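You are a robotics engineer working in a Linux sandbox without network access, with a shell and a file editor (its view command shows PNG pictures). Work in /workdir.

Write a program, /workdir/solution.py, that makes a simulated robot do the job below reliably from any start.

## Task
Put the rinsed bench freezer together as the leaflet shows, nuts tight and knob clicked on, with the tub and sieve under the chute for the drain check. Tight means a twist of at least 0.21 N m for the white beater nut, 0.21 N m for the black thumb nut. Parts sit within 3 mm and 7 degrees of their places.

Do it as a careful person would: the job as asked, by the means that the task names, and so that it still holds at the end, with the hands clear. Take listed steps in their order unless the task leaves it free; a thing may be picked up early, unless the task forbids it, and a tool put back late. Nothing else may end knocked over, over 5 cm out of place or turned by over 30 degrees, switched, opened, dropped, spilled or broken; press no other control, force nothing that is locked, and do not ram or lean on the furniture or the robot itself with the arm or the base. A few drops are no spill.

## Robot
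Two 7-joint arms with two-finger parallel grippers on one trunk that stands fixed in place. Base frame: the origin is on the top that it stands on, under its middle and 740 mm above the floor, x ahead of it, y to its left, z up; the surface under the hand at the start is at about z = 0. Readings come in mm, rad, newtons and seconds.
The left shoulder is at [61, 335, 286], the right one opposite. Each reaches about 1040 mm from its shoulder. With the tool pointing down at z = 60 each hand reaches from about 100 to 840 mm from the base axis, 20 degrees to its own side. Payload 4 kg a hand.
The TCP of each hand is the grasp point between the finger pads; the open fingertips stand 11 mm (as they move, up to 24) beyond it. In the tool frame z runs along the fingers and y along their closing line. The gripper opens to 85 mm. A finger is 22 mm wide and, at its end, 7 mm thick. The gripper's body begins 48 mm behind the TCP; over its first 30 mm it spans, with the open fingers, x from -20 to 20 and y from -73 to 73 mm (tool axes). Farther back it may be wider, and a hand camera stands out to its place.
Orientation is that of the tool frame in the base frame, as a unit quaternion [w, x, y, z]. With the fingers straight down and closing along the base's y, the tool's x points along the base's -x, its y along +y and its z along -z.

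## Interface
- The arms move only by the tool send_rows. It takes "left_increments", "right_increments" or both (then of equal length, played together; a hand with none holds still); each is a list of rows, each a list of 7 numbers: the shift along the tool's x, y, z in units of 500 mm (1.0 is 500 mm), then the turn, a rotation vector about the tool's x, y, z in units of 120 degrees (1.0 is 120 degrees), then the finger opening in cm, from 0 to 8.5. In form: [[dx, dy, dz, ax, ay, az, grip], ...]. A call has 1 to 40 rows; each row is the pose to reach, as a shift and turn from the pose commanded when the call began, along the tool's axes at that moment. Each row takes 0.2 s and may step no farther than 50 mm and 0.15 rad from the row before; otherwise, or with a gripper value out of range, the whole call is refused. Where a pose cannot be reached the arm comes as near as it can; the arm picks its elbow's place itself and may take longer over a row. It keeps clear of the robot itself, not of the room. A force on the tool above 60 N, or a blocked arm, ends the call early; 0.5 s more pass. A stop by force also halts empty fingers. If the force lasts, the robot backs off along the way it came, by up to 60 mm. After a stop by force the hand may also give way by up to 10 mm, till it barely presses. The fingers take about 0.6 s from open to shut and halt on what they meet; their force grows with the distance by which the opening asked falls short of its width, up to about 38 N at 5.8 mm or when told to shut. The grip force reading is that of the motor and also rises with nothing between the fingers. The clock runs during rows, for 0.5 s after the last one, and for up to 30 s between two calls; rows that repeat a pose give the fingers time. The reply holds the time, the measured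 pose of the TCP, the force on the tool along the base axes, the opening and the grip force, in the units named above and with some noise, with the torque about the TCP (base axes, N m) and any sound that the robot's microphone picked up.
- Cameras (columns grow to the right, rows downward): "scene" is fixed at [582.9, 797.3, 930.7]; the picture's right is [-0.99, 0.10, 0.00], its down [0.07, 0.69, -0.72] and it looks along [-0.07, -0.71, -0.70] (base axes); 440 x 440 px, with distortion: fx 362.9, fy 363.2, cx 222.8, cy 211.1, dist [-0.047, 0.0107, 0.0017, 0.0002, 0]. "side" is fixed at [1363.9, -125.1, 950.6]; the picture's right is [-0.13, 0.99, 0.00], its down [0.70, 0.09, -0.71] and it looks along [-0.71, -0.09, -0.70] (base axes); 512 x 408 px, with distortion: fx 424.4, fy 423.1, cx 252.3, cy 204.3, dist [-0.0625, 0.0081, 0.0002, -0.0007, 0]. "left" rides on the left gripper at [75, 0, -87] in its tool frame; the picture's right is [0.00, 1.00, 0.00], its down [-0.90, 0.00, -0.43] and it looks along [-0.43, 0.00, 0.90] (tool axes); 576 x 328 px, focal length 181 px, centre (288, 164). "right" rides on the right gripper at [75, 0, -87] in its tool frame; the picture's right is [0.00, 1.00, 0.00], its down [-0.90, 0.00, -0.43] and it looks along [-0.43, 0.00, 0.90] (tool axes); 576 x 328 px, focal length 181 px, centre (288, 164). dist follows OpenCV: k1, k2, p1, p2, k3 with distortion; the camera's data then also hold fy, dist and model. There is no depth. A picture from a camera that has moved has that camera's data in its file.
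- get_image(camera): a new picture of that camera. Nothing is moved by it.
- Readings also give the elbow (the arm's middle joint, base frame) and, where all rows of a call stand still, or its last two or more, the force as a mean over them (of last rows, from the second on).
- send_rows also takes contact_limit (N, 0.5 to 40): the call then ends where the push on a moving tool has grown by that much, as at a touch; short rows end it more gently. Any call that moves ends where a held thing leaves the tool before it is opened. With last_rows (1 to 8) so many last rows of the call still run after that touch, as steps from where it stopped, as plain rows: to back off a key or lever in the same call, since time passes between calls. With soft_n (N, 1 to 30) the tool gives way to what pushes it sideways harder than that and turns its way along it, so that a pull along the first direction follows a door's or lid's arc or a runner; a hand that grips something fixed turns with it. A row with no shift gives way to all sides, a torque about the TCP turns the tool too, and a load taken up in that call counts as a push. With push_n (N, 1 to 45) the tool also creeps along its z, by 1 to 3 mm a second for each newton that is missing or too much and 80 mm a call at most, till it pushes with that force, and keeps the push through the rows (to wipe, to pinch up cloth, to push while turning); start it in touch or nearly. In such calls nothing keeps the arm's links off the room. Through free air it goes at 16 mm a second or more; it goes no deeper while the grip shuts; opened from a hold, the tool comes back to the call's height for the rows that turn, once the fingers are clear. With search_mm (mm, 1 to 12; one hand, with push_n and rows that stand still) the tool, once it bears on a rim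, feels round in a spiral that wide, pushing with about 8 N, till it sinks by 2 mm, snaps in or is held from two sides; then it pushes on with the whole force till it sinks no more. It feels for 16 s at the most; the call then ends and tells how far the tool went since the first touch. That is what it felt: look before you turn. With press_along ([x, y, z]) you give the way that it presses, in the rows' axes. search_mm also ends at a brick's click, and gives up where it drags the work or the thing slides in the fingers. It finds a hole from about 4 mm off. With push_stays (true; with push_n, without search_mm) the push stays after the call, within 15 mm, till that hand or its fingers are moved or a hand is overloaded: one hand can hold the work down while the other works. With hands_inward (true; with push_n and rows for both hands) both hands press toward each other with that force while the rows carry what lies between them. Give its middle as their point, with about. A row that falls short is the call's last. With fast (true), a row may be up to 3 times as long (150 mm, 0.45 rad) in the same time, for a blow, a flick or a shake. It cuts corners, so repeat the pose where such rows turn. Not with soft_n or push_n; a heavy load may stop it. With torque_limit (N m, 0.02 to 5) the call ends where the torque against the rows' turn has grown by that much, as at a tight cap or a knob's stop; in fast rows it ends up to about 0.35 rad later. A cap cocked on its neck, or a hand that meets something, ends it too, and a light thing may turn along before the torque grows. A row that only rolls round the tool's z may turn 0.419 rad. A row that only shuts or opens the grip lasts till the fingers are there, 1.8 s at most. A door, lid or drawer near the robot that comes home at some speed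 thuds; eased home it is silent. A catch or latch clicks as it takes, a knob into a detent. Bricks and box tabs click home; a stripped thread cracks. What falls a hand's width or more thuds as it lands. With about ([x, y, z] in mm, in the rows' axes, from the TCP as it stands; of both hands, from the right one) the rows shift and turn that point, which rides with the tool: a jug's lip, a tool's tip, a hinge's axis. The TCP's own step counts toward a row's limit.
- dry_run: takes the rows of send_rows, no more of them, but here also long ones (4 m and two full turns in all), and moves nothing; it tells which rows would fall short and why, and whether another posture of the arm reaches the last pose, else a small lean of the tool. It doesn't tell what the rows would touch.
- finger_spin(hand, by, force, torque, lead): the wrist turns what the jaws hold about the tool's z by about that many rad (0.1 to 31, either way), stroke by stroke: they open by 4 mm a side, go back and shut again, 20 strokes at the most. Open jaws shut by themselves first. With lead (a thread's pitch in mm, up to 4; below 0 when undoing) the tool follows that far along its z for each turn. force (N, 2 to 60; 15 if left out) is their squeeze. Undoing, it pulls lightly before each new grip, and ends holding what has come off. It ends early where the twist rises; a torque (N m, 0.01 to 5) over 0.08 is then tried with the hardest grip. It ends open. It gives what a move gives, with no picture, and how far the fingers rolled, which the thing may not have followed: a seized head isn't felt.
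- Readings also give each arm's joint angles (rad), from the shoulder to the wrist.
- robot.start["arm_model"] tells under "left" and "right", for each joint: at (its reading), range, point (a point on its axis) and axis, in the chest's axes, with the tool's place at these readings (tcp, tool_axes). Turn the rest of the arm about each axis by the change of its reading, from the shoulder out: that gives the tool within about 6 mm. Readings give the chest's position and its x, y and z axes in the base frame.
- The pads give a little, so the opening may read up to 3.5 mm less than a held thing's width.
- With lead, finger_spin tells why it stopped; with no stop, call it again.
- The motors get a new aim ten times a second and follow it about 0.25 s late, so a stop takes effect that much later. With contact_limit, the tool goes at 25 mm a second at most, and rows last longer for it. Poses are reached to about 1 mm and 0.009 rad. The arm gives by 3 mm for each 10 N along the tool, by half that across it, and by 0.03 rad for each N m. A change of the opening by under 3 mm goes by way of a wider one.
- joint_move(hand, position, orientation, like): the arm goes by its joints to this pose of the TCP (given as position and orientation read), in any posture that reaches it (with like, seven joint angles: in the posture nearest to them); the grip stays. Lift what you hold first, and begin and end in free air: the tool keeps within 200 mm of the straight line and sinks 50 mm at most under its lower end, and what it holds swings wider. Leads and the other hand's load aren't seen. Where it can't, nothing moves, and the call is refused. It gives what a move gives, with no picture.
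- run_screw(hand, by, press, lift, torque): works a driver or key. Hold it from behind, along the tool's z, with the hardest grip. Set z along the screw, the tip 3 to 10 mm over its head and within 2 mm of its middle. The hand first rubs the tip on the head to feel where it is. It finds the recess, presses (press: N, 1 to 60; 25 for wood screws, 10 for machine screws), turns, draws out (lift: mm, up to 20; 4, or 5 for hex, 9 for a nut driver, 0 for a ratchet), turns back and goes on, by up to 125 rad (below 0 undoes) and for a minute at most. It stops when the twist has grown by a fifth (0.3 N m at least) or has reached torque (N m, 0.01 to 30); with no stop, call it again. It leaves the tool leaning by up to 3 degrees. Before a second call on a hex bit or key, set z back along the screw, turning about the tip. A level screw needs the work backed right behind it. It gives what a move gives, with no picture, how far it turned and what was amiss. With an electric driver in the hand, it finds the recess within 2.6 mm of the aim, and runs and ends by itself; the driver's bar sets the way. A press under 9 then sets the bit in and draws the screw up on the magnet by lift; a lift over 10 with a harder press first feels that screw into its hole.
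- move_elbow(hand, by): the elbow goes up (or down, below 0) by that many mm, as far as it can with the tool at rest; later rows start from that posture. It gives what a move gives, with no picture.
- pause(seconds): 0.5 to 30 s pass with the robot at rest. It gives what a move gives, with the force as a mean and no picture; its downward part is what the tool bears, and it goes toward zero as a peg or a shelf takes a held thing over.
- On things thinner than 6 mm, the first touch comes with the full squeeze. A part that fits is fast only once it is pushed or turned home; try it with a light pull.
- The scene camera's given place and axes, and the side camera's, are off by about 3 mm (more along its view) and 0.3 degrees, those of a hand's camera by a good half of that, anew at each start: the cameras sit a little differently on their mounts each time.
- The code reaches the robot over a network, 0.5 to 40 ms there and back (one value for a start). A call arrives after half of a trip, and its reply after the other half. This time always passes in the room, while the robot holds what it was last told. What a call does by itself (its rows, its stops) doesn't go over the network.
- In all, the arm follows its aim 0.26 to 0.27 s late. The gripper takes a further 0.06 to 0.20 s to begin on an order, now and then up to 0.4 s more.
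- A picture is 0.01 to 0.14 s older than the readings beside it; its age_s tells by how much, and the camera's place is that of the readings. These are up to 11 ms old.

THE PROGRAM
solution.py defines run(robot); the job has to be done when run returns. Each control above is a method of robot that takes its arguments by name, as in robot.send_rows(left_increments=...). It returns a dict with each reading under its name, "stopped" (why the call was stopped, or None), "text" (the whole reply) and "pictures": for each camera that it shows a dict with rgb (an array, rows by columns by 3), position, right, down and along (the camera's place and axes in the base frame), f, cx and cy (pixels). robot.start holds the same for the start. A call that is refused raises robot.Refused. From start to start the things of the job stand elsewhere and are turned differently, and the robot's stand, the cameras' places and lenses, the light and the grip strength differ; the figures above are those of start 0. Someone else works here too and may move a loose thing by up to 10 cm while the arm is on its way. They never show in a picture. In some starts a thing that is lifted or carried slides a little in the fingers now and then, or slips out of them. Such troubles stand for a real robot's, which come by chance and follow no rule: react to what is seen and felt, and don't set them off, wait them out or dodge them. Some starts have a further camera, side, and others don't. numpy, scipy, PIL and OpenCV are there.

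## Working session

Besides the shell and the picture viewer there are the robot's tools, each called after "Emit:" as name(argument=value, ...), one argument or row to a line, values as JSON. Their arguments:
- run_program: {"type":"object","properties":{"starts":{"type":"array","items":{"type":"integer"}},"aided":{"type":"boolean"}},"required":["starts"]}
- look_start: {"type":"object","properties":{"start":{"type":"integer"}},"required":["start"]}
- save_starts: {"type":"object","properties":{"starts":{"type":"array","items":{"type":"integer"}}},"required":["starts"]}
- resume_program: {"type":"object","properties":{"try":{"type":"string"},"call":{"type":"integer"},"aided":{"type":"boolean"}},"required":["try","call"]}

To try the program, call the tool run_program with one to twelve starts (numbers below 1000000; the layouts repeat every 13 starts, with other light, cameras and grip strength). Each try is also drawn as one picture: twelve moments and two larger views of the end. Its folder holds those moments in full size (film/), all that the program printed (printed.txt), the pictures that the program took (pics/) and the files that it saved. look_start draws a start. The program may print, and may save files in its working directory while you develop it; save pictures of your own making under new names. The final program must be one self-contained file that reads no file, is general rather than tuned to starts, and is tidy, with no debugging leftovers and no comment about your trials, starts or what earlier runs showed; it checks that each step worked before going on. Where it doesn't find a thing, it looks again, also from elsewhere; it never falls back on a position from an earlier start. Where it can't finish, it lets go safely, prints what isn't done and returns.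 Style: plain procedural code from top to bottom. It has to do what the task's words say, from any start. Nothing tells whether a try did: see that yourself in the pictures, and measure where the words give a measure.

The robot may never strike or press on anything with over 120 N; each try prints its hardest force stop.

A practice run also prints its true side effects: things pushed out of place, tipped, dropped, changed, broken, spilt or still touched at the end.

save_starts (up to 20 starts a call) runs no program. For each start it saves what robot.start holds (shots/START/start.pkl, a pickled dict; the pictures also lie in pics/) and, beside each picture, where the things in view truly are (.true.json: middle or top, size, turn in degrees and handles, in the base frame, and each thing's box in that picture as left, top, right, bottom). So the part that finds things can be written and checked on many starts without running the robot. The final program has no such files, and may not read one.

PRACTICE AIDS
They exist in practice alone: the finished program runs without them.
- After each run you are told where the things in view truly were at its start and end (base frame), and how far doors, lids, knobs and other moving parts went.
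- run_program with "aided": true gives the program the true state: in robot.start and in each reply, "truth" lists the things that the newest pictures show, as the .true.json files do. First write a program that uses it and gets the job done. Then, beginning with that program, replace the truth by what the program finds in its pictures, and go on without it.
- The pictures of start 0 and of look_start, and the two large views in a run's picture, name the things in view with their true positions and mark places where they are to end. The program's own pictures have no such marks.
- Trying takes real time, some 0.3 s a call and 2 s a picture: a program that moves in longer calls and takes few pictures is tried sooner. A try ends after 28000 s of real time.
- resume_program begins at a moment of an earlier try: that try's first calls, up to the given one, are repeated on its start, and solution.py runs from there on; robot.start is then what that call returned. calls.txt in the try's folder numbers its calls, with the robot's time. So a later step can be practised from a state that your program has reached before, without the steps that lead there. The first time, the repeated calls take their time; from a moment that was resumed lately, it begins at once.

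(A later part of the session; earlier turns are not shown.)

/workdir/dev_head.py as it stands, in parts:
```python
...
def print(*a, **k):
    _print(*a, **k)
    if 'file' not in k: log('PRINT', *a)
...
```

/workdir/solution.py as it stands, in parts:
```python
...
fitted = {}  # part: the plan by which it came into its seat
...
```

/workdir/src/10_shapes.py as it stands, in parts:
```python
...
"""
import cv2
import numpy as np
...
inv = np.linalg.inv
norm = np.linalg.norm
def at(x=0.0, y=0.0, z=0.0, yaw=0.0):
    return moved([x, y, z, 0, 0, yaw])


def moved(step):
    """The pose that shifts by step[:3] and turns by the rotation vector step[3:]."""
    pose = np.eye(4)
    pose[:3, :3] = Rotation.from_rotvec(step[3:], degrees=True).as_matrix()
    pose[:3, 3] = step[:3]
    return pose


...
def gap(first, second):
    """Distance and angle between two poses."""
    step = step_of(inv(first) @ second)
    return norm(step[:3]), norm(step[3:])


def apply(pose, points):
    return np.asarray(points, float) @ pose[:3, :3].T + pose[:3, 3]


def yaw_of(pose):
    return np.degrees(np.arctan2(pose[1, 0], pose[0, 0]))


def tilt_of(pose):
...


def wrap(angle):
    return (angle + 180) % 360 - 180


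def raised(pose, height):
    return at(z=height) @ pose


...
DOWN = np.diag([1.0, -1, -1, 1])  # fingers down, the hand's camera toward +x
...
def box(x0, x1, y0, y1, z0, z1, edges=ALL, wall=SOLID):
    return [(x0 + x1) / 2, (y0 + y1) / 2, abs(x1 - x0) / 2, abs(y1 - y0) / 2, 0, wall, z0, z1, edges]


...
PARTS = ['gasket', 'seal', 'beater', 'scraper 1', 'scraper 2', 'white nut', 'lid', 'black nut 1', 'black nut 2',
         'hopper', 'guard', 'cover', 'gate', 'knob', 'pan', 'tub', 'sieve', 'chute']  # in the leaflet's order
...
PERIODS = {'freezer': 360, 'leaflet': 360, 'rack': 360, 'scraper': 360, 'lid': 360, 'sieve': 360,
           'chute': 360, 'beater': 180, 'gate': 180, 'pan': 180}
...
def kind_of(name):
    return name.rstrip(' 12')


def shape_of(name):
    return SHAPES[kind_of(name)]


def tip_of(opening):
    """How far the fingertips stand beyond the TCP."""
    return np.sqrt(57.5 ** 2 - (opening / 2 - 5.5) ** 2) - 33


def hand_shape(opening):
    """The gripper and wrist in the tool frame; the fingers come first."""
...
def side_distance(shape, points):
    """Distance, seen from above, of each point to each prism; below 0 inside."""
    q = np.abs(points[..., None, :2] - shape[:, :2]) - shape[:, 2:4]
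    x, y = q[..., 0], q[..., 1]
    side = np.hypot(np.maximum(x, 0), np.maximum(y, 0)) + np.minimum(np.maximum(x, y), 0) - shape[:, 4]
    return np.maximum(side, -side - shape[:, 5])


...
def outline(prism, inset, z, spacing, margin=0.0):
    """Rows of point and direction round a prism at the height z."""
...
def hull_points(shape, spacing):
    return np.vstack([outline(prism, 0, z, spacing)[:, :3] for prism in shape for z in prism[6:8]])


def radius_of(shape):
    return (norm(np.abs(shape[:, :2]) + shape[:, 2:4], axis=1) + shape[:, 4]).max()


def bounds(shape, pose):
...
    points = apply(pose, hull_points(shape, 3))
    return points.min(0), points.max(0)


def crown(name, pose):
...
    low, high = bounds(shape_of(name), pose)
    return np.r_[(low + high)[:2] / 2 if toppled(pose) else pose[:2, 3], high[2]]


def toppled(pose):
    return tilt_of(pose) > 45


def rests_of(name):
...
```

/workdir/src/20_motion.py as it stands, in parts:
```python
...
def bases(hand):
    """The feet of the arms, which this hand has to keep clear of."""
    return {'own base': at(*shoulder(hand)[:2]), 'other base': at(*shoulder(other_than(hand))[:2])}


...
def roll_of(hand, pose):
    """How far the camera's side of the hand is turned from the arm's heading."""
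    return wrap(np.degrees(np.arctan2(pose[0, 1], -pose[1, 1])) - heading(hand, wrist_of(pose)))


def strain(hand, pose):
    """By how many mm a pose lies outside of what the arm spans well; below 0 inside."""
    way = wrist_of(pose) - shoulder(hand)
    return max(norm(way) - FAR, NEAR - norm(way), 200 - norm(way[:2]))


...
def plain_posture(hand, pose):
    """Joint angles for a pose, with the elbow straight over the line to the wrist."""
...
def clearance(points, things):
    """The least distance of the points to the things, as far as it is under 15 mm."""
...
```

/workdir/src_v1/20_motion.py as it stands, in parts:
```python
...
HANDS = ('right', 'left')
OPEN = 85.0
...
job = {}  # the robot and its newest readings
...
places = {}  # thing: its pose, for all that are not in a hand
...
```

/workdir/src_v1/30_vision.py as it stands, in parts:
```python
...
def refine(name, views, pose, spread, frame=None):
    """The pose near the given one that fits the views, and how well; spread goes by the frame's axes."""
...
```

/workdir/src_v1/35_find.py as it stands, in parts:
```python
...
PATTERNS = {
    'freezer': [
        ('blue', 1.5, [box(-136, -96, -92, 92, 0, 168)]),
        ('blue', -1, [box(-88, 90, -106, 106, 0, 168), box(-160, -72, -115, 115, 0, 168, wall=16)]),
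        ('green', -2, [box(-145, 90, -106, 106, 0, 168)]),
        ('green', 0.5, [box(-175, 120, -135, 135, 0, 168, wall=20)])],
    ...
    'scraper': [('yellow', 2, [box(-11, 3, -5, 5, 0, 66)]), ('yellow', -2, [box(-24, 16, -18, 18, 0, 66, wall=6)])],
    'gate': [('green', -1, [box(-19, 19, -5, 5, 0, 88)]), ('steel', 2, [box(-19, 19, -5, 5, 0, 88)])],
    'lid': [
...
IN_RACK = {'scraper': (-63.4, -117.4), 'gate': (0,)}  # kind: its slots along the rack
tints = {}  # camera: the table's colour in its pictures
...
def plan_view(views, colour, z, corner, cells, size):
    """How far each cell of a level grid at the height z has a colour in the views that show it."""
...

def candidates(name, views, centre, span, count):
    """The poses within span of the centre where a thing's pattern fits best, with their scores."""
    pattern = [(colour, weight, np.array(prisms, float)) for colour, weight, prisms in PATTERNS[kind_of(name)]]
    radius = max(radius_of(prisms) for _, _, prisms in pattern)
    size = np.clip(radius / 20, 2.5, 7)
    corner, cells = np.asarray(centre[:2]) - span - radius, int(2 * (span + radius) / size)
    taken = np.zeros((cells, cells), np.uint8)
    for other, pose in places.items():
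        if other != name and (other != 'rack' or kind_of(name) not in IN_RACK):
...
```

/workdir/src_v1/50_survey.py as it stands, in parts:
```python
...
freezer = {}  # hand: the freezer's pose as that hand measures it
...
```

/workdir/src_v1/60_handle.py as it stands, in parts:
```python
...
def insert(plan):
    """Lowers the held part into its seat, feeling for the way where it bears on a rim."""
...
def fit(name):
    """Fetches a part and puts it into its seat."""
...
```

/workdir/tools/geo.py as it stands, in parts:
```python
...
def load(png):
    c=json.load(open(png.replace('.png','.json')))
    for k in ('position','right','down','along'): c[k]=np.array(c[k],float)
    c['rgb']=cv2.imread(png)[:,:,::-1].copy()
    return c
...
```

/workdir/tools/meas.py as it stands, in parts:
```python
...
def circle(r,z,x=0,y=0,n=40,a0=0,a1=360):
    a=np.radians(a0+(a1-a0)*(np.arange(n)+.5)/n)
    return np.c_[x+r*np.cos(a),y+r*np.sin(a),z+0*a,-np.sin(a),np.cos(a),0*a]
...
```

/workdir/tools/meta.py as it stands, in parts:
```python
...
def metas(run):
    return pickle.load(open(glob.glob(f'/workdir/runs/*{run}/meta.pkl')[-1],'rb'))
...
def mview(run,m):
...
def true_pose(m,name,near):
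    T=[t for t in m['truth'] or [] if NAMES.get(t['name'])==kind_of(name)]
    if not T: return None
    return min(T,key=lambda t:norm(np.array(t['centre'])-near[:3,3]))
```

```bash
cd /workdir && cat > src/40_plan.py <<'EOF'
# ---------------------------------------------------------------- grips and where the parts go

# kind: its grips, each as width between the pads, greatest lean of the hand, x, y, height of the
# fingertips, height of the middle of the gripped band, directions of the camera's side
GRIPS = {
    'gasket': [(8, 0, 72.9, 0, 4, 7, (90, 270))],
    'seal': [(23.5, 0, 0, 0, 3, 7.5, (0,))],
    'beater': [(26.8, 20, 0, 0, 32, 42, (0, 180))],
    'scraper': [(12, 30, -4, 0, 48, 57, (0, 180))],
    'white nut': [(27.4, 0, 0, 0, 4, 11, (0,))],
    'lid': [(42, 20, 0, 36.6, 8.5, 16, (0, 180))],
    'black nut': [(27.6, 0, 0, 0, 4, 11, (0,))],
    'hopper': [(57, 30, 0, 0, 32, 45, (0,))],
    'guard': [(11.5, 10, 0, 0, 9, 16, (0,))],
    'cover': [(17, 20, 0, 0, 10.5, 18, (0,))],
    'gate': [(12, 20, 0, 0, 77, 82, (0, 180))],
    'knob': [(26.5, 20, 0, 0, 5, 13, (0,))],
    'pan': [(3, 20, 50.7, 0, 10.5, 15, (90, 270)), (3, 20, 0, 60.6, 10.5, 15, (0, 180))],
    'tub': [(5, 20, 42.5, 0, 36, 45, (90, 270))],
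    'sieve': [(13.6, 30, 66, 0, 22, 31.5, (0, 180))],
    'chute': [(46, 40, 0, -4, 10, 19, (90, 270))],
}
# Further grips that only serve to bring a thing out into the open.
SPARE_GRIPS = {
    'seal': [(23.5, 40, 0, 0, 2, 8, (0,))],
    'white nut': [(27.4, 40, 0, 0, 2, 11, (0,))],
    'lid': [(42, 30, 0, 36.6, 8.5, 16, (45, 90, 135, 225, 270, 315))],
    'black nut': [(27.6, 40, 0, 0, 2, 11, (0,))],
    'guard': [(11.5, 40, 0, 0, 7, 16, (0,))],
    'cover': [(17, 40, 0, 0, 9.5, 19, (0,))],
    'knob': [(26.5, 40, 0, 0, 3, 13, (0,))],
    'sieve': [(8.8, 20, 44.1 * np.cos(np.radians(turn)), 44.1 * np.sin(np.radians(turn)), 23, 29.7,
               (turn + 90, turn - 90)) for turn in range(60, 301, 20)],
}
# kind: its grip when it lies toppled, as width between the pads, x and z on the thing, and the
# height of the fingers' lowest corner over the table
RIGHTING_GRIPS = {
    'scraper': (16.6, -4, 56, 1), 'gate': (41, 0, 82, 1), 'seal': (23.5, 0, 17.5, 1.5), 'white nut': (27.4, 0, 18, 3),
    'black nut': (27.6, 0, 18, 3), 'knob': (26.5, 0, 19, 3), 'hopper': (57, 0, 48, 16)}
TUB_TAPER = 9.0
# kind: its seats in the freezer's frame, how far over the seat it may first meet a rim, and how far
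# over the seat it may be let go
SEATS = {
    'gasket': ([at(z=168)], 9, 6),
    'seal': ([at(z=95)], 67, 5),
    'beater': ([at(z=98, yaw=90)], 64, 4),
    'scraper': ([at(0, 48.3, 101.5, 90), at(0, -48.3, 101.5, -90)], 37, 4),
    'white nut': ([at(z=155)], 7, 3),
    'lid': ([at(z=178, yaw=90)], 22, 4),
    'black nut': ([at(19.7, -91, 190.5), at(19.7, 91, 190.5)], 10, 4),
    'hopper': ([at(-36, 0, 186)], 16, 4),
    'guard': ([at(-36, 0, 218)], 26, 4),
    'cover': ([at(-36, 0, 238)], 6, 3.5),
    'gate': ([at(113.4, 0, 90, 90)], 60, 4),
    'knob': ([at(113.4, 0, 178)], 12, 4),
    'pan': ([at(192, 0, 4)], 8, 3),
    'tub': ([at(192, 0, 8)], 6, 3.5),
    'sieve': ([at(192, 0, 35, 90)], 26, 4),
    'chute': ([at(147.5, 0, 71, 90)], 18, 4),
}
SLOT_DEPTH = 21.0  # of the rack's slots
barred = set()  # hands that did not get to the part that is being fetched


def grips_of(name, spare):
    """Each way to hold a thing that stands: what it costs, its width, and the tool's pose in the thing's frame."""
    spots = [(0, spot) for spot in GRIPS[kind_of(name)]]
    spots += [(1, spot) for spot in SPARE_GRIPS.get(kind_of(name), []) if spare]
    found = []
    for cost, (across, most, x, y, low, middle, yaws) in spots:
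        for lean in range(-most, most + 1, 5 if kind_of(name) == 'scraper' else 10):
            beyond = (middle - low - 11 * abs(np.sin(np.radians(lean)))) / np.cos(np.radians(lean))
            leaned = DOWN @ moved([0, 0, 0, 0, lean, 0]) @ at(z=beyond - tip_of(across))
            wall = moved([x, y, middle, 0, TUB_TAPER * (name == 'tub'), 0])
            found += [(cost + abs(lean) / 10, across, wall @ at(yaw=yaw) @ leaned) for yaw in yaws]
    return sorted(found, key=lambda grip: grip[0])


def righting_grips(name, leans):
    """The same for a thing that lies toppled; the fingers close along the axis that it fell about."""
    across, x, z, low = RIGHTING_GRIPS[kind_of(name)]
    found = []
    for rest in rests_of(name):
        for yaw in (90, 270):
            for lean in leans:
                pose = at(*apply(rest, [x, 0, z])[:2], low, yaw) @ DOWN @ moved([0, 0, 0, 0, lean, 0])
                pose = pose @ at(11 * np.sign(pose[2, 0].round(3)), 0, -tip_of(across))
                found.append((abs(abs(lean) - 42) / 15, across, inv(rest) @ pose))
    return sorted(found, key=lambda grip: grip[0])


def likenesses(name, pose):
    """The poses in which a thing lies just the same."""
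    return [pose @ at(yaw=yaw) for yaw in range(0, 360, PERIODS.get(kind_of(name), 15))]


def awkwardness(hand, pose, rise):
    """How hard it is for the arm to hold the tool in a pose and higher by rise; 99 if it can't."""
    stretch = max(strain(hand, pose), strain(hand, raised(pose, rise)))
    if stretch > 0 or tilt_of(pose @ DOWN) > 60:
        return 99.0
    twist, bend, last = plain_posture(hand, pose)[4:] * (1 if hand == 'right' else [1, 1, -1])
    roll = roll_of(hand, pose)
    roll = max(abs(roll), abs(roll + wrap(last - roll)))
    if abs(twist) > 100 or bend > 110 or roll > 163:
        return 99.0
    return (roll / 120) ** 2 + max(0, roll - 145) / 6 + (twist / 80) ** 2 + max(0, stretch + 15) / 20


def best_stance(hand, name, poses, grip, choices, rise, bound):
    """The cheapest way for the hand to come down by rise to a grip on the thing in one of the poses.

    Returns the cost, the thing's pose and one of the choices of opening; the pose is None if none will do.
    """
    others = {other: pose for other, pose in places.items() if other != name} | bases(hand)
    best = bound, None, None
    for cost, pose in sorted(((awkwardness(hand, pose @ grip, rise), pose) for pose in poses), key=lambda o: o[0]):
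        for opening in choices:
            base = cost + (choices[0] - opening) / 12
            if base >= best[0]:
                break
            points = apply(pose @ grip, hull_points(hand_shape(opening), 7))
            path = np.vstack([points + [0, 0, lift] for lift in np.linspace(0, rise, 4)])
            room = clearance(path, others) if points[:, 2].min() > 0.5 else 0
            total = base + max(0, 10 - room) ** 2 / 15
            if room > 0.5 and total < best[0] and clearance(path, {name: pose}) > 0.5:
                best = total, pose, opening
    return best


def plan_transfer(name, source, goals, grips, rise, hands=HANDS):
    """The hand, grip and stances that best bring a thing to one of that hand's goals, or None."""
    best, plan = 50.0, None
    for awkward, across, grip in grips:
        for hand in hands:
            cost = awkward + 0.3 * (hand == 'left') + 20 * (hand in barred)
            if cost >= best:
                continue
            extra, start, opening = best_stance(
                hand, name, likenesses(name, source), grip, (min(OPEN, across + 22), across + 11), 35, best - cost)
            if start is None:
                continue
            ends = [pose for goal in goals[hand] for pose in likenesses(name, goal)]
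            more, end, parting = best_stance(
                hand, name, ends, grip, (across + 9, across + 6), rise, best - cost - extra)
            if end is not None:
                best = cost + extra + more
                plan = {'name': name, 'hand': hand, 'grip': grip, 'across': across, 'start': start,
                        'opening': opening, 'end': end, 'parting': parting, 'cost': best}
    return plan


def plan_fitting(name, source):
    """A plan that brings a standing part from the source to a free seat, or None."""
    seats, rim, slack = SEATS[kind_of(name)]
    seats = [seat for seat in seats if not any(np.allclose(seat, plan['seat']) for plan in fitted.values())]
    goals = {hand: [freezer[hand] @ raised(seat, slack) for seat in seats] for hand in HANDS}
    plan = plan_transfer(name, source, goals, grips_of(name, False), rim + 7 - slack)
    if plan:
        plan['end'] = raised(plan['end'], -slack)
        plan['seat'] = min(seats, key=lambda seat: gap(freezer[plan['hand']] @ seat, plan['end'])[0])
    return plan


def free_spots(name, near):
    """Bare places on the table with room for a thing, the nearest first."""
    room = max(radius_of(shape_of(name)), shape_of(name)[:, 7].max() / 2) + 20
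    spots = job['bare'][job['bare'][:, 3] > room, :3]
    for other, pose in places.items():
        if other != name:
            tall = shape_of(other)[:, 7].max() > 120
            spots = spots[side_distance(shape_of(other), apply(inv(pose), spots)).min(1) > room + 30 * tall]
    spots = spots[np.argsort(norm(spots - near, axis=1))]
    while len(spots):
        yield spots[0]
        spots = spots[norm(spots - spots[0], axis=1) > 70]


def plan_righting(name, source):
    """A plan that stands a toppled part up again, in the rack or on the table, or None."""
    if kind_of(name) in IN_RACK:
        goals = free_slots(name, places['rack']) if 'rack' in places else []
    else:
        goals = [at(*spot) for spot in islice(free_spots(name, source[:3, 3]), 5)]
    grips = righting_grips(name, (-50, -42, -34, 34, 42, 50))
    return plan_transfer(name, source, dict.fromkeys(HANDS, goals), grips, 35)


def plan_onward(name, source):
    return plan_righting(name, source) if toppled(source) else plan_fitting(name, source)


def plan_aside(name):
    """A plan that puts a part, as it lies, on a bare place from which it can be taken further, or None."""
    source, plans = places[name], []
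    middle = crown(name, source) * [1, 1, 0]
    grips = righting_grips(name, (-20, 0, 20)) if toppled(source) else grips_of(name, True)
    round_part = kind_of(name) not in PERIODS and not toppled(source)
    for spot in islice(free_spots(name, middle), 25):
        for turn in (0,) if round_part else (0, 45, -45, 90, -90, 135, -135, 180):
            goal = at(*spot, turn) @ at(*-middle) @ source
            if not toppled(source):
                goal = at(*spot, yaw_of(goal))
            onward = plan_onward(name, goal)
            plan = onward and plan_transfer(name, source, dict.fromkeys(HANDS, [goal]), grips, 35)
            if plan:
                plans.append((plan['cost'] + onward['cost'] + norm(spot - middle) / 200, plan))
        if len(plans) > 5:
            break
    return min(plans, key=lambda option: option[0])[1] if plans else None


def lying_on(name):
    """The loose parts that would be lifted along with this one."""
    points = apply(places[name], hull_points(shape_of(name), 4))
    path = np.vstack([points + [0, 0, lift] for lift in (6, 15, 30)])
    return [other for other in places if other in PARTS and other != name and other not in fitted
            and clearance(path, {other: places[other]}) < 0]


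EOF
sed -i 's/^import cv2$/from itertools import islice\n\nimport cv2/' src/10_shapes.py
python3 - <<'EOF'
def sub(path, old, new, count=1):
    s=open(path).read(); assert old in s, (path, old[:60]); open(path,'w').write(s.replace(old,new,count))
p='/workdir/src/35_find.py'
s=open(p).read()
i=s.index("def candidates(")
s=s[:i]+'''def pattern_of(name, rest):
    """A thing's pattern as it stands, or as it lies toppled in this rest."""
    pattern = PATTERNS[kind_of(name)]
    if toppled(rest):
        boxes = [box(*np.ravel(bounds([prism], rest), 'F')) for prism in shape_of(name)]
        (x0, y0, _), (x1, y1, top) = bounds(shape_of(name), rest)
        pattern = [(pattern[0][0], 1, boxes), ('green', -1, boxes),
                   ('green', 1, [box(x0 - 12, x1 + 12, y0 - 12, y1 + 12, 0, top, wall=8)])]
    return [(colour, weight, np.array(prisms, float)) for colour, weight, prisms in pattern]


def candidates(name, views, centre, span, count, rest=np.eye(4)):
    """The poses within span of the centre where a thing's pattern fits best, with their scores."""
    pattern = pattern_of(name, rest)
    radius = max(radius_of(prisms) for _, _, prisms in pattern)
    size = np.clip(radius / 20, 2.5, 7)
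    corner, cells = np.asarray(centre[:2]) - span - radius, int(2 * (span + radius) / size)
    taken = np.zeros((cells, cells), np.uint8)
    for other, pose in places.items():
        if other != name and (other != 'rack' or kind_of(name) not in IN_RACK or toppled(rest)):
            for prism in shape_of(other):
                rim = apply(pose, outline(prism, 0, prism[7], 6)[:, :3])[:, :2]
                rim = ((rim - corner) / size).round().astype(np.int32)
                cv2.polylines(taken, [rim], True, 1, int(8 / size))
                if other != 'gasket':
                    cv2.fillPoly(taken, [rim], 1)
    plans = {(colour, z): np.where(taken, 0.7 * (colour == 'green'), plan_view(views, colour, z, corner, cells, size))
             for colour, z in {(colour, prisms[0, 7]) for colour, _, prisms in pattern}}
    half = int(radius / size) + 1
    rows, columns = np.mgrid[-half:half + 1, -half:half + 1] * size
    stencil = np.dstack([columns, rows, 0 * rows])
    period = 360 if toppled(rest) else PERIODS.get(kind_of(name), 1)
    best, turned = np.full((cells, cells), -9.0), np.zeros((cells, cells))
    for yaw in np.arange(0, period, np.degrees(1.6 * size / radius)):
        score = 0
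        for colour, weight, prisms in pattern:
            mask = np.clip(0.5 - side_distance(prisms, apply(at(yaw=-yaw), stencil)).min(2) / size, 0, 1)
            score = score + cv2.filter2D(np.float32(plans[colour, prisms[0, 7]]), -1, weight * mask / mask.sum(),
                                         borderType=cv2.BORDER_CONSTANT)
        turned[score > best] = yaw
        best = np.maximum(best, score)
    found = []
    for _ in range(count):
        row, column = np.unravel_index(best.argmax(), best.shape)
        found.append((at(corner[0] + size * column, corner[1] + size * row, 0, turned[row, column]) @ rest, best.max()))
        cv2.circle(best, (int(column), int(row)), int(max(16, radius / 4) / size), -9, -1)
    return found


def settle(name, views, pose, play):
    """Fits a thing that lies at most play mm from this pose, and just as level, to its nearest views."""
    views = sorted(views, key=lambda view: norm(view['pose'][:3, 3] - pose[:3, 3]))[:3]
    turn = min(12, np.degrees(play / radius_of(shape_of(name))))
    turn *= toppled(pose) or (kind_of(name) in PERIODS and kind_of(name) not in IN_RACK)
    return refine(name, views, pose, [play, play, 0, 0, 0, turn], at(*crown(name, pose)))


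def free_slots(name, rack):
    """The poses in which a part can stand in the rack."""
    slots = [rack @ at(x, 0, 8, yaw) for x in IN_RACK[kind_of(name)] for yaw in (0, 180)]
    return [slot for slot in slots
            if all(other in ('rack', name) or gap(slot, pose)[0] > 25 for other, pose in places.items())]


def find_racked(name, views):
    racks = [places['rack'], places['rack'] @ at(-109, yaw=180)] if 'rack' in places else []
    return [settle(name, views, slot, 2.5) + (candidates(name, views, slot[:3, 3], 4, 1)[0][1],)
            for rack in racks for slot in free_slots(name, rack)]


def find_loose(name, views, centre, span, rest):
    return [settle(name, views, pose, 6) + (score,) for pose, score in candidates(name, views, centre, span, 3, rest)]


def find(name, views, centre, span, fallen):
    """A thing's pose on the table within span of the centre, or None; if it may have fallen, in any rest."""
    if name == 'leaflet':
        pose, score = candidates(name, views, apply(places['freezer'], [-140, -400, 0]), 200, 1)[0]
        return pose if score > 1.4 else None
    fits = find_racked(name, views) if kind_of(name) in IN_RACK else find_loose(name, views, centre, span, at())
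    for rest in rests_of(name) if fallen else ():
        fits += find_loose(name, views, centre, span, rest)
    pose, quality, score = max(fits, key=lambda fit: 2 * fit[1] + fit[2], default=(None, 0, 0))
    return pose if quality > 0.3 and quality + score > 1.85 else None


def take_stock(names, views, centre, span, fallen=()):
    """Finds these things anew; the plainest come first, so that they cannot pass for the others."""
    for name in names:
        places.pop(name, None)
    for name in sorted(names, key=lambda name: list(PATTERNS).index(kind_of(name))):
        pose = find(name, views, centre, span, name in fallen)
        if pose is not None:
            places[name] = pose


'''
s=s.replace("""'gate': [('green', -1, [box(-19, 19, -5, 5, 0, 88)]), ('steel', 2, [box(-19, 19, -5, 5, 0, 88)])],""","""'gate': [(colour, weight, [box(-19, 19, -5, 5, 0, 88)])
             for colour, weight in (('steel', 2), ('green', -1), ('white', -1))],""")
open(p,'w').write(s)
EOF
cat > /tmp/a.py <<'EOF'
import sys; sys.path.insert(0,'/workdir/tools')
from meta import *
# racked things: scores with the thing there (survey views) and gone (seek views)
for run in ['2','4','6','8','9','10','11','12','14','16','18','20']:
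    run='015_start'+run; M=metas(run)
    st=sorted(glob.glob(f'/workdir/runs/{run}/state_*.pkl'),key=lambda f:int(f.split('_')[-1][:-4]))
    s=pickle.load(open(st[0],'rb')); tints.clear(); tints.update(s['tints'])
    V=[mview(run,m) for m in M if 'look_over_table' in m['who'] and m['n']<60]
    for v in V: v['pose']=v['pose']@moved(s['mounts'][v['camera']])
    out=run
    for name in ('scraper 1','gate'):
        places.clear(); places.update(s['places']); del places[name]
        f=sorted(find_racked(name,V),key=lambda f:-2*f[1]-f[2]); out+=f' | {name} '+' '.join(f'{q:.2f}/{c:.2f}' for _,q,c in f[:4])
    sk=[m for m in M if 'seek' in m['who'] and m['name']=='gate']
    for m in sk[:2]:
        places.clear(); places.update(m['places']); places.pop('gate',None)
        f=sorted(find_racked('gate',[mview(run,m)]),key=lambda f:-2*f[1]-f[2]); t=true_pose(m,'gate',at()); out+=f"\n     seek {m['n']} tilt {t and t['tilt']} "+' '.join(f'{q:.2f}/{c:.2f}' for _,q,c in f[:4])
    print(out,flush=True)
EOF
sed -i "s/^PARTS = \[.*//; s/^         'hopper', 'guard'.*//" src/50_survey.py; python3 /tmp/a.py
```

```text
015_start2 | scraper 1 0.63/1.83 0.41/1.83 | gate 0.46/1.33 0.46/1.33
015_start4 | scraper 1 0.76/1.82 0.52/1.82 | gate 0.71/1.38 0.71/1.38
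015_start6 | scraper 1 0.80/1.82 0.60/1.82 | gate 0.62/1.49 0.62/1.49
015_start8 | scraper 1 0.72/1.69 0.47/1.72 0.47/1.69 0.42/1.72 | gate 0.62/1.26 0.62/1.26
015_start9 | scraper 1 0.75/1.84 0.62/1.84 | gate 0.60/1.31 0.60/1.31
     seek 354 tilt 88 0.49/1.04 0.49/1.04 0.17/-0.12 0.17/-0.12
     seek 362 tilt 88 0.69/1.06 0.68/1.06 0.26/1.01 0.25/1.01
015_start10 | scraper 1 0.63/1.71 0.48/1.74 0.49/1.71 0.38/1.74 | gate 0.49/1.44 0.48/1.44
015_start11 | scraper 1 0.73/1.85 0.57/1.85 | gate 0.72/1.41 0.71/1.41
     seek 389 tilt 90 0.65/1.48 0.63/1.48 0.34/1.10 0.34/1.10
     seek 400 tilt 90 0.78/1.41 0.65/1.41 0.38/1.03 0.38/1.03
015_start12 | scraper 1 0.69/1.64 0.42/1.68 0.42/1.64 0.39/1.68 | gate 0.75/1.55 0.75/1.55
015_start14 | scraper 1 0.77/1.86 0.59/1.86 | gate 0.69/1.35 0.69/1.35
015_start16 | scraper 1 0.60/1.86 0.46/1.86 | gate 0.48/1.43 0.48/1.43
     seek 339 tilt 0 0.57/1.38 0.56/1.38 0.24/1.05 0.23/1.05
     seek 347 tilt 0 0.51/1.39 0.51/1.39 0.26/1.06 0.26/1.06
015_start18 | scraper 1 0.75/1.86 0.53/1.86 | gate 0.59/1.20 0.59/1.20
015_start20 | scraper 1 0.72/1.74 0.51/1.74 0.46/1.79 0.25/1.79 | gate 0.67/1.33 0.66/1.33
```

```bash
cd /workdir && ls && wc -l src/* && cat mk.sh && cat src/0*.py src/10_shapes.py
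```

```text
__pycache__
dev_head.py
ex1.py
ex2.py
ex3.py
ex4.py
ex5.py
ex6.py
ex7.py
ex7a.py
ex7b.py
ex7c.py
ex8.py
mk.sh
opt.py
pics
runs
shots
solution.py
src
src_v1
start0
tools
v004.pkl
v005.pkl
v007.pkl
v008.pkl
view
w004.pkl
w007.pkl
wall.pkl
  252 src/10_shapes.py
  238 src/20_motion.py
  162 src/30_vision.py
  198 src/35_find.py
  220 src/40_plan.py
  111 src/50_survey.py
  250 src/60_handle.py
   16 src/70_run.py
 1447 total
#!/bin/bash
cd /workdir; cat src/[0-8]*.py dev_head.py "$@" > solution.py; python3 -m py_compile solution.py
"""Puts the bench freezer together in the leaflet's order.

Lengths are in mm and angles in degrees. A pose is a 4 x 4 matrix in the base frame. Every thing has
its own frame, with the origin under its middle and z up; the freezer's lies under the barrel's
axis, with x toward the outlet.
"""
from itertools import islice

import cv2
import numpy as np
from scipy.spatial.transform import Rotation

# ---------------------------------------------------------------- poses

inv = np.linalg.inv
norm = np.linalg.norm


def at(x=0.0, y=0.0, z=0.0, yaw=0.0):
    return moved([x, y, z, 0, 0, yaw])


def moved(step):
    """The pose that shifts by step[:3] and turns by the rotation vector step[3:]."""
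    pose = np.eye(4)
    pose[:3, :3] = Rotation.from_rotvec(step[3:], degrees=True).as_matrix()
    pose[:3, 3] = step[:3]
    return pose


def step_of(pose):
    return np.r_[pose[:3, 3], Rotation.from_matrix(pose[:3, :3]).as_rotvec(degrees=True)]


def gap(first, second):
    """Distance and angle between two poses."""
    step = step_of(inv(first) @ second)
    return norm(step[:3]), norm(step[3:])


def apply(pose, points):
    return np.asarray(points, float) @ pose[:3, :3].T + pose[:3, 3]


def yaw_of(pose):
    return np.degrees(np.arctan2(pose[1, 0], pose[0, 0]))


def tilt_of(pose):
    return np.degrees(np.arccos(np.clip(pose[2, 2], -1, 1)))


def wrap(angle):
    return (angle + 180) % 360 - 180


def raised(pose, height):
    return at(z=height) @ pose


def backed(pose, distance):
    """A tool pose drawn back along the fingers."""
    return pose @ at(z=-distance)


DOWN = np.diag([1.0, -1, -1, 1])  # fingers down, the hand's camera toward +x

# ---------------------------------------------------------------- shapes
# A shape is a list of upright prisms, solid or hollow. Each says which of its edges show in a
# picture: none, those of its top, or all.

NONE, TOP, ALL = 0, 1, 2
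SOLID = 1000.0


def box(x0, x1, y0, y1, z0, z1, edges=ALL, wall=SOLID):
    return [(x0 + x1) / 2, (y0 + y1) / 2, abs(x1 - x0) / 2, abs(y1 - y0) / 2, 0, wall, z0, z1, edges]


def disc(radius, z0, z1, edges=ALL, bore=0, x=0, y=0):
    return [x, y, 0, 0, radius, radius - bore if bore else SOLID, z0, z1, edges]


def pair(prism, axis):
    """A prism and its mirror image along x or y."""
    other = list(prism)
    other['xy'.index(axis)] *= -1
    return [prism, other]


SHAPES = {name: np.array(prisms, float) for name, prisms in {
    'freezer': [
        box(-148.4, 94.4, -110.1, 110.1, 0, 167.8, TOP, wall=15),
        box(-138.8, -93.2, -94.7, 94.7, 167.8, 168.7, TOP),  # label
        box(-145, -63, -105, 105, 0, 167.8, NONE), box(63, 90, -105, 105, 0, 167.8, NONE),
        *pair(box(-65, 65, 63, 105, 0, 167.8, NONE), 'y'), disc(90, 0, 167.8, NONE, bore=63),
        disc(67.5, 167.8, 176.3, TOP, bore=62.7),  # neck
        disc(63, 0, 95, NONE), disc(6, 95, 162, NONE),  # floor and shaft
        *pair(disc(4, 167.8, 200, NONE, x=19.7, y=91), 'y'),  # studs
        box(94, 121, -27, 27, 85, 149.5, NONE),  # gate guide
        *pair(box(94, 138, 25, 39.5, 74, 82, NONE), 'y'),
        *pair(disc(2.5, 82, 100.5, NONE, x=131.2, y=32), 'y'),  # chute pins
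        box(94, 251.7, -75, 75, 0, 5.5, NONE)],
    'seal': [disc(12.6, 0, 12, bore=8.3)],
    'gasket': [disc(77, 0, 10, bore=68.8)],
    'beater': [
        box(-11.1, 11.1, -13.4, 13.4, 0, 52, TOP, wall=6.6),
        *pair(box(33.9, 50.1, -7.4, 7.4, 10, 40, TOP, wall=3.3), 'x'),
        *pair(box(11, 34, -2, 2, 10, 36, NONE), 'x'), *pair(box(-2, 2, 13, 53.7, 10, 24, TOP), 'y')],
    'scraper': [
        box(-12.3, 4.3, -6, 6, 46, 66.5), box(-12, -2, -3.7, 3.7, 0, 46),
        box(-2, 12.3, -1.5, 1.5, 0, 46, NONE)],
    'rack': [
        box(-144, 35, -25, 25, 0, 8, TOP), box(-25, 25, -7, 7, 8, 29, NONE),
        box(-80.4, -46.4, -9.5, 9.5, 8, 29, NONE), box(-134.4, -100.4, -9.5, 9.5, 8, 29, NONE)],
    'gate': [box(-20.5, 20.5, -3, 3, 0, 76), box(-20.5, 20.5, -6, 6, 76, 88), disc(5, 88, 100, TOP)],
    'white nut': [disc(13.7, 0, 18, bore=3.2)],
    'black nut': [disc(13.6, 0, 18, bore=4)],
    'knob': [disc(12.8, 0, 23)],
    'lid': [
        disc(78.1, 0, 6), *pair(disc(14, 0, 6, bore=4.55, x=91.1, y=-20), 'x'),
        *pair(box(70, 86, -31, -9, 0, 6, NONE), 'x'), disc(21.5, 6, 24, bore=18.8, y=36.6)],
    'hopper': [disc(29.2, 28, 58, TOP, bore=25.2), disc(24, 18, 28, NONE), disc(18, 0, 18, NONE)],
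    'guard': [disc(25, 0, 5, TOP, bore=18.6), disc(5.5, 0, 22, TOP)],
    'cover': [disc(29.4, 3, 8), disc(8, 8, 26, NONE), disc(24, 0, 3, NONE)],
    'pan': [
        box(-52.2, 52.2, -62.1, 62.1, 0, 20, wall=3), disc(41.9, 3, 9.4, TOP, bore=38.9),
        box(-50, 50, -60, 60, 0, 3, NONE)],
    'tub': [
        disc(46.1, 48, 53.1, TOP, bore=41.7), disc(43.5, 38, 48, NONE, bore=40),
        disc(41.5, 22, 38, NONE, bore=38), disc(39, 0, 22, NONE)],
    'sieve': [
        disc(48.5, 28, 31.4, TOP, bore=39.7), disc(40, 18, 28, NONE, bore=39), disc(33, 0, 18, NONE),
        box(48, 117.6, -6.7, 6.7, 28, 35)],
    'chute': [
        *pair(disc(7.15, 11, 26, bore=3.15, x=32, y=16.3), 'x'),
        *pair(box(19.9, 23, -11.7, 25.2, 8, 27.7, TOP), 'x'),
        *pair(box(19.9, 23, -24, -11.7, 0, 22, NONE), 'x'), box(-20, 20, -24, 25, 0, 10, NONE)],
    'leaflet': [box(-16 * k - 16, -16 * k, -212, 212, 0, 30 * k + 30, NONE) for k in range(9)],
    'stand': [disc(58, 0, 110, NONE), box(-130, 35, -35, 35, 0, 130, NONE), disc(30, 0, 900, NONE, x=-95)],
    'own base': [disc(64, 0, 350, NONE)],
    'other base': [disc(95, 0, 350, NONE)],
}.items()}
PARTS = ['gasket', 'seal', 'beater', 'scraper 1', 'scraper 2', 'white nut', 'lid', 'black nut 1', 'black nut 2',
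         'hopper', 'guard', 'cover', 'gate', 'knob', 'pan', 'tub', 'sieve', 'chute']  # in the leaflet's order
# kind: the turn after which a thing that is not round looks the same
PERIODS = {'freezer': 360, 'leaflet': 360, 'rack': 360, 'scraper': 360, 'lid': 360, 'sieve': 360,
           'chute': 360, 'beater': 180, 'gate': 180, 'pan': 180}
# kind: the turns about its x by which it lies toppled
TOPPLED = {'scraper': (87, -87), 'gate': (87.7,), 'seal': (90,), 'white nut': (90,), 'black nut': (90,),
           'knob': (90,), 'hopper': (90,)}


def kind_of(name):
    return name.rstrip(' 12')


def shape_of(name):
    return SHAPES[kind_of(name)]


def tip_of(opening):
    """How far the fingertips stand beyond the TCP."""
    return np.sqrt(57.5 ** 2 - (opening / 2 - 5.5) ** 2) - 33


def hand_shape(opening):
    """The gripper and wrist in the tool frame; the fingers come first."""
    tip, inner = tip_of(opening), opening / 2
    knuckle = 64 + opening / 8
    middle = (inner + 32 + knuckle) / 2
    return np.array([
        *pair(box(-11, 11, inner, inner + 7.5, tip - 38, tip), 'y'),
        *pair(box(-11, 11, inner + 7, inner + 12.5, tip - 41, tip - 4), 'y'),
        *pair(box(-14, 14, inner, inner + 32, tip - 56, tip - 42), 'y'),
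        *pair(box(-18, 18, inner / 2, middle, tip - 76, tip - 56), 'y'),
        box(-20, 20, -knuckle, knuckle, -95, tip - 76), box(-19, 19, -26, 26, -95, -48),
        box(-56, -30, -19, 19, -122, -84), box(40, 101, -17, 17, -122, -82),
        box(30, 82, -48, 48, -168, -133), disc(40, -200, -100), disc(47, -340, -270)])


def side_distance(shape, points):
    """Distance, seen from above, of each point to each prism; below 0 inside."""
    q = np.abs(points[..., None, :2] - shape[:, :2]) - shape[:, 2:4]
    x, y = q[..., 0], q[..., 1]
    side = np.hypot(np.maximum(x, 0), np.maximum(y, 0)) + np.minimum(np.maximum(x, y), 0) - shape[:, 4]
    return np.maximum(side, -side - shape[:, 5])


def distance(shape, points):
    """Distance of each point to a shape; below 0 inside."""
    side = side_distance(shape, points)
    up = np.maximum(shape[:, 6] - points[..., None, 2], points[..., None, 2] - shape[:, 7])
    return (np.hypot(np.maximum(side, 0), np.maximum(up, 0)) + np.minimum(np.maximum(side, up), 0)).min(-1)


def segment(start, end, spacing, margin):
    """Rows of point and direction along a straight edge."""
    start, end = np.array(start, float), np.array(end, float)
    length = norm(end - start)
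    margin = min(margin, length / 2)
    along = np.linspace(margin, length - margin, int((length - 2 * margin) / spacing) + 2)[:, None]
    way = (end - start) / length
    return np.c_[start + along * way, np.tile(way, (len(along), 1))]


def outline(prism, inset, z, spacing, margin=0.0):
    """Rows of point and direction round a prism at the height z."""
    x, y, half_x, half_y, radius = prism[:5]
    if radius:
        radius = radius - inset
        turn = np.linspace(0, 2 * np.pi, max(10, int(6.3 * radius / spacing)), endpoint=False)
        cos, sin = np.cos(turn), np.sin(turn)
        return np.c_[x + radius * cos, y + radius * sin, z + 0 * turn, -sin, cos, 0 * turn]
    corners = [(x + i * (half_x - inset), y + j * (half_y - inset), z)
               for i, j in ((-1, -1), (1, -1), (1, 1), (-1, 1))]
    return np.vstack([segment(corners[k - 1], corners[k], spacing, margin) for k in range(4)])


def hull_points(shape, spacing):
    return np.vstack([outline(prism, 0, z, spacing)[:, :3] for prism in shape for z in prism[6:8]])


def radius_of(shape):
    return (norm(np.abs(shape[:, :2]) + shape[:, 2:4], axis=1) + shape[:, 4]).max()


def bounds(shape, pose):
    """The lowest and the highest corner of the box round a shape in this pose."""
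    points = apply(pose, hull_points(shape, 3))
    return points.min(0), points.max(0)


def crown(name, pose):
    """The point over a thing's middle at the height of its top."""
    low, high = bounds(shape_of(name), pose)
    return np.r_[(low + high)[:2] / 2 if toppled(pose) else pose[:2, 3], high[2]]


def toppled(pose):
    return tilt_of(pose) > 45


def rests_of(name):
    """The poses in which a thing lies toppled on the table, with its middle over the origin."""
    rests = [moved([0, 0, 0, turn, 0, 0]) for turn in TOPPLED.get(kind_of(name), ())]
    for rest in rests:
        low, high = bounds(shape_of(name), rest)
        rest[:3, 3] = -np.r_[(low + high)[:2] / 2, low[2]]
    return rests

cat: 'src/0*.py': No such file or directory
```

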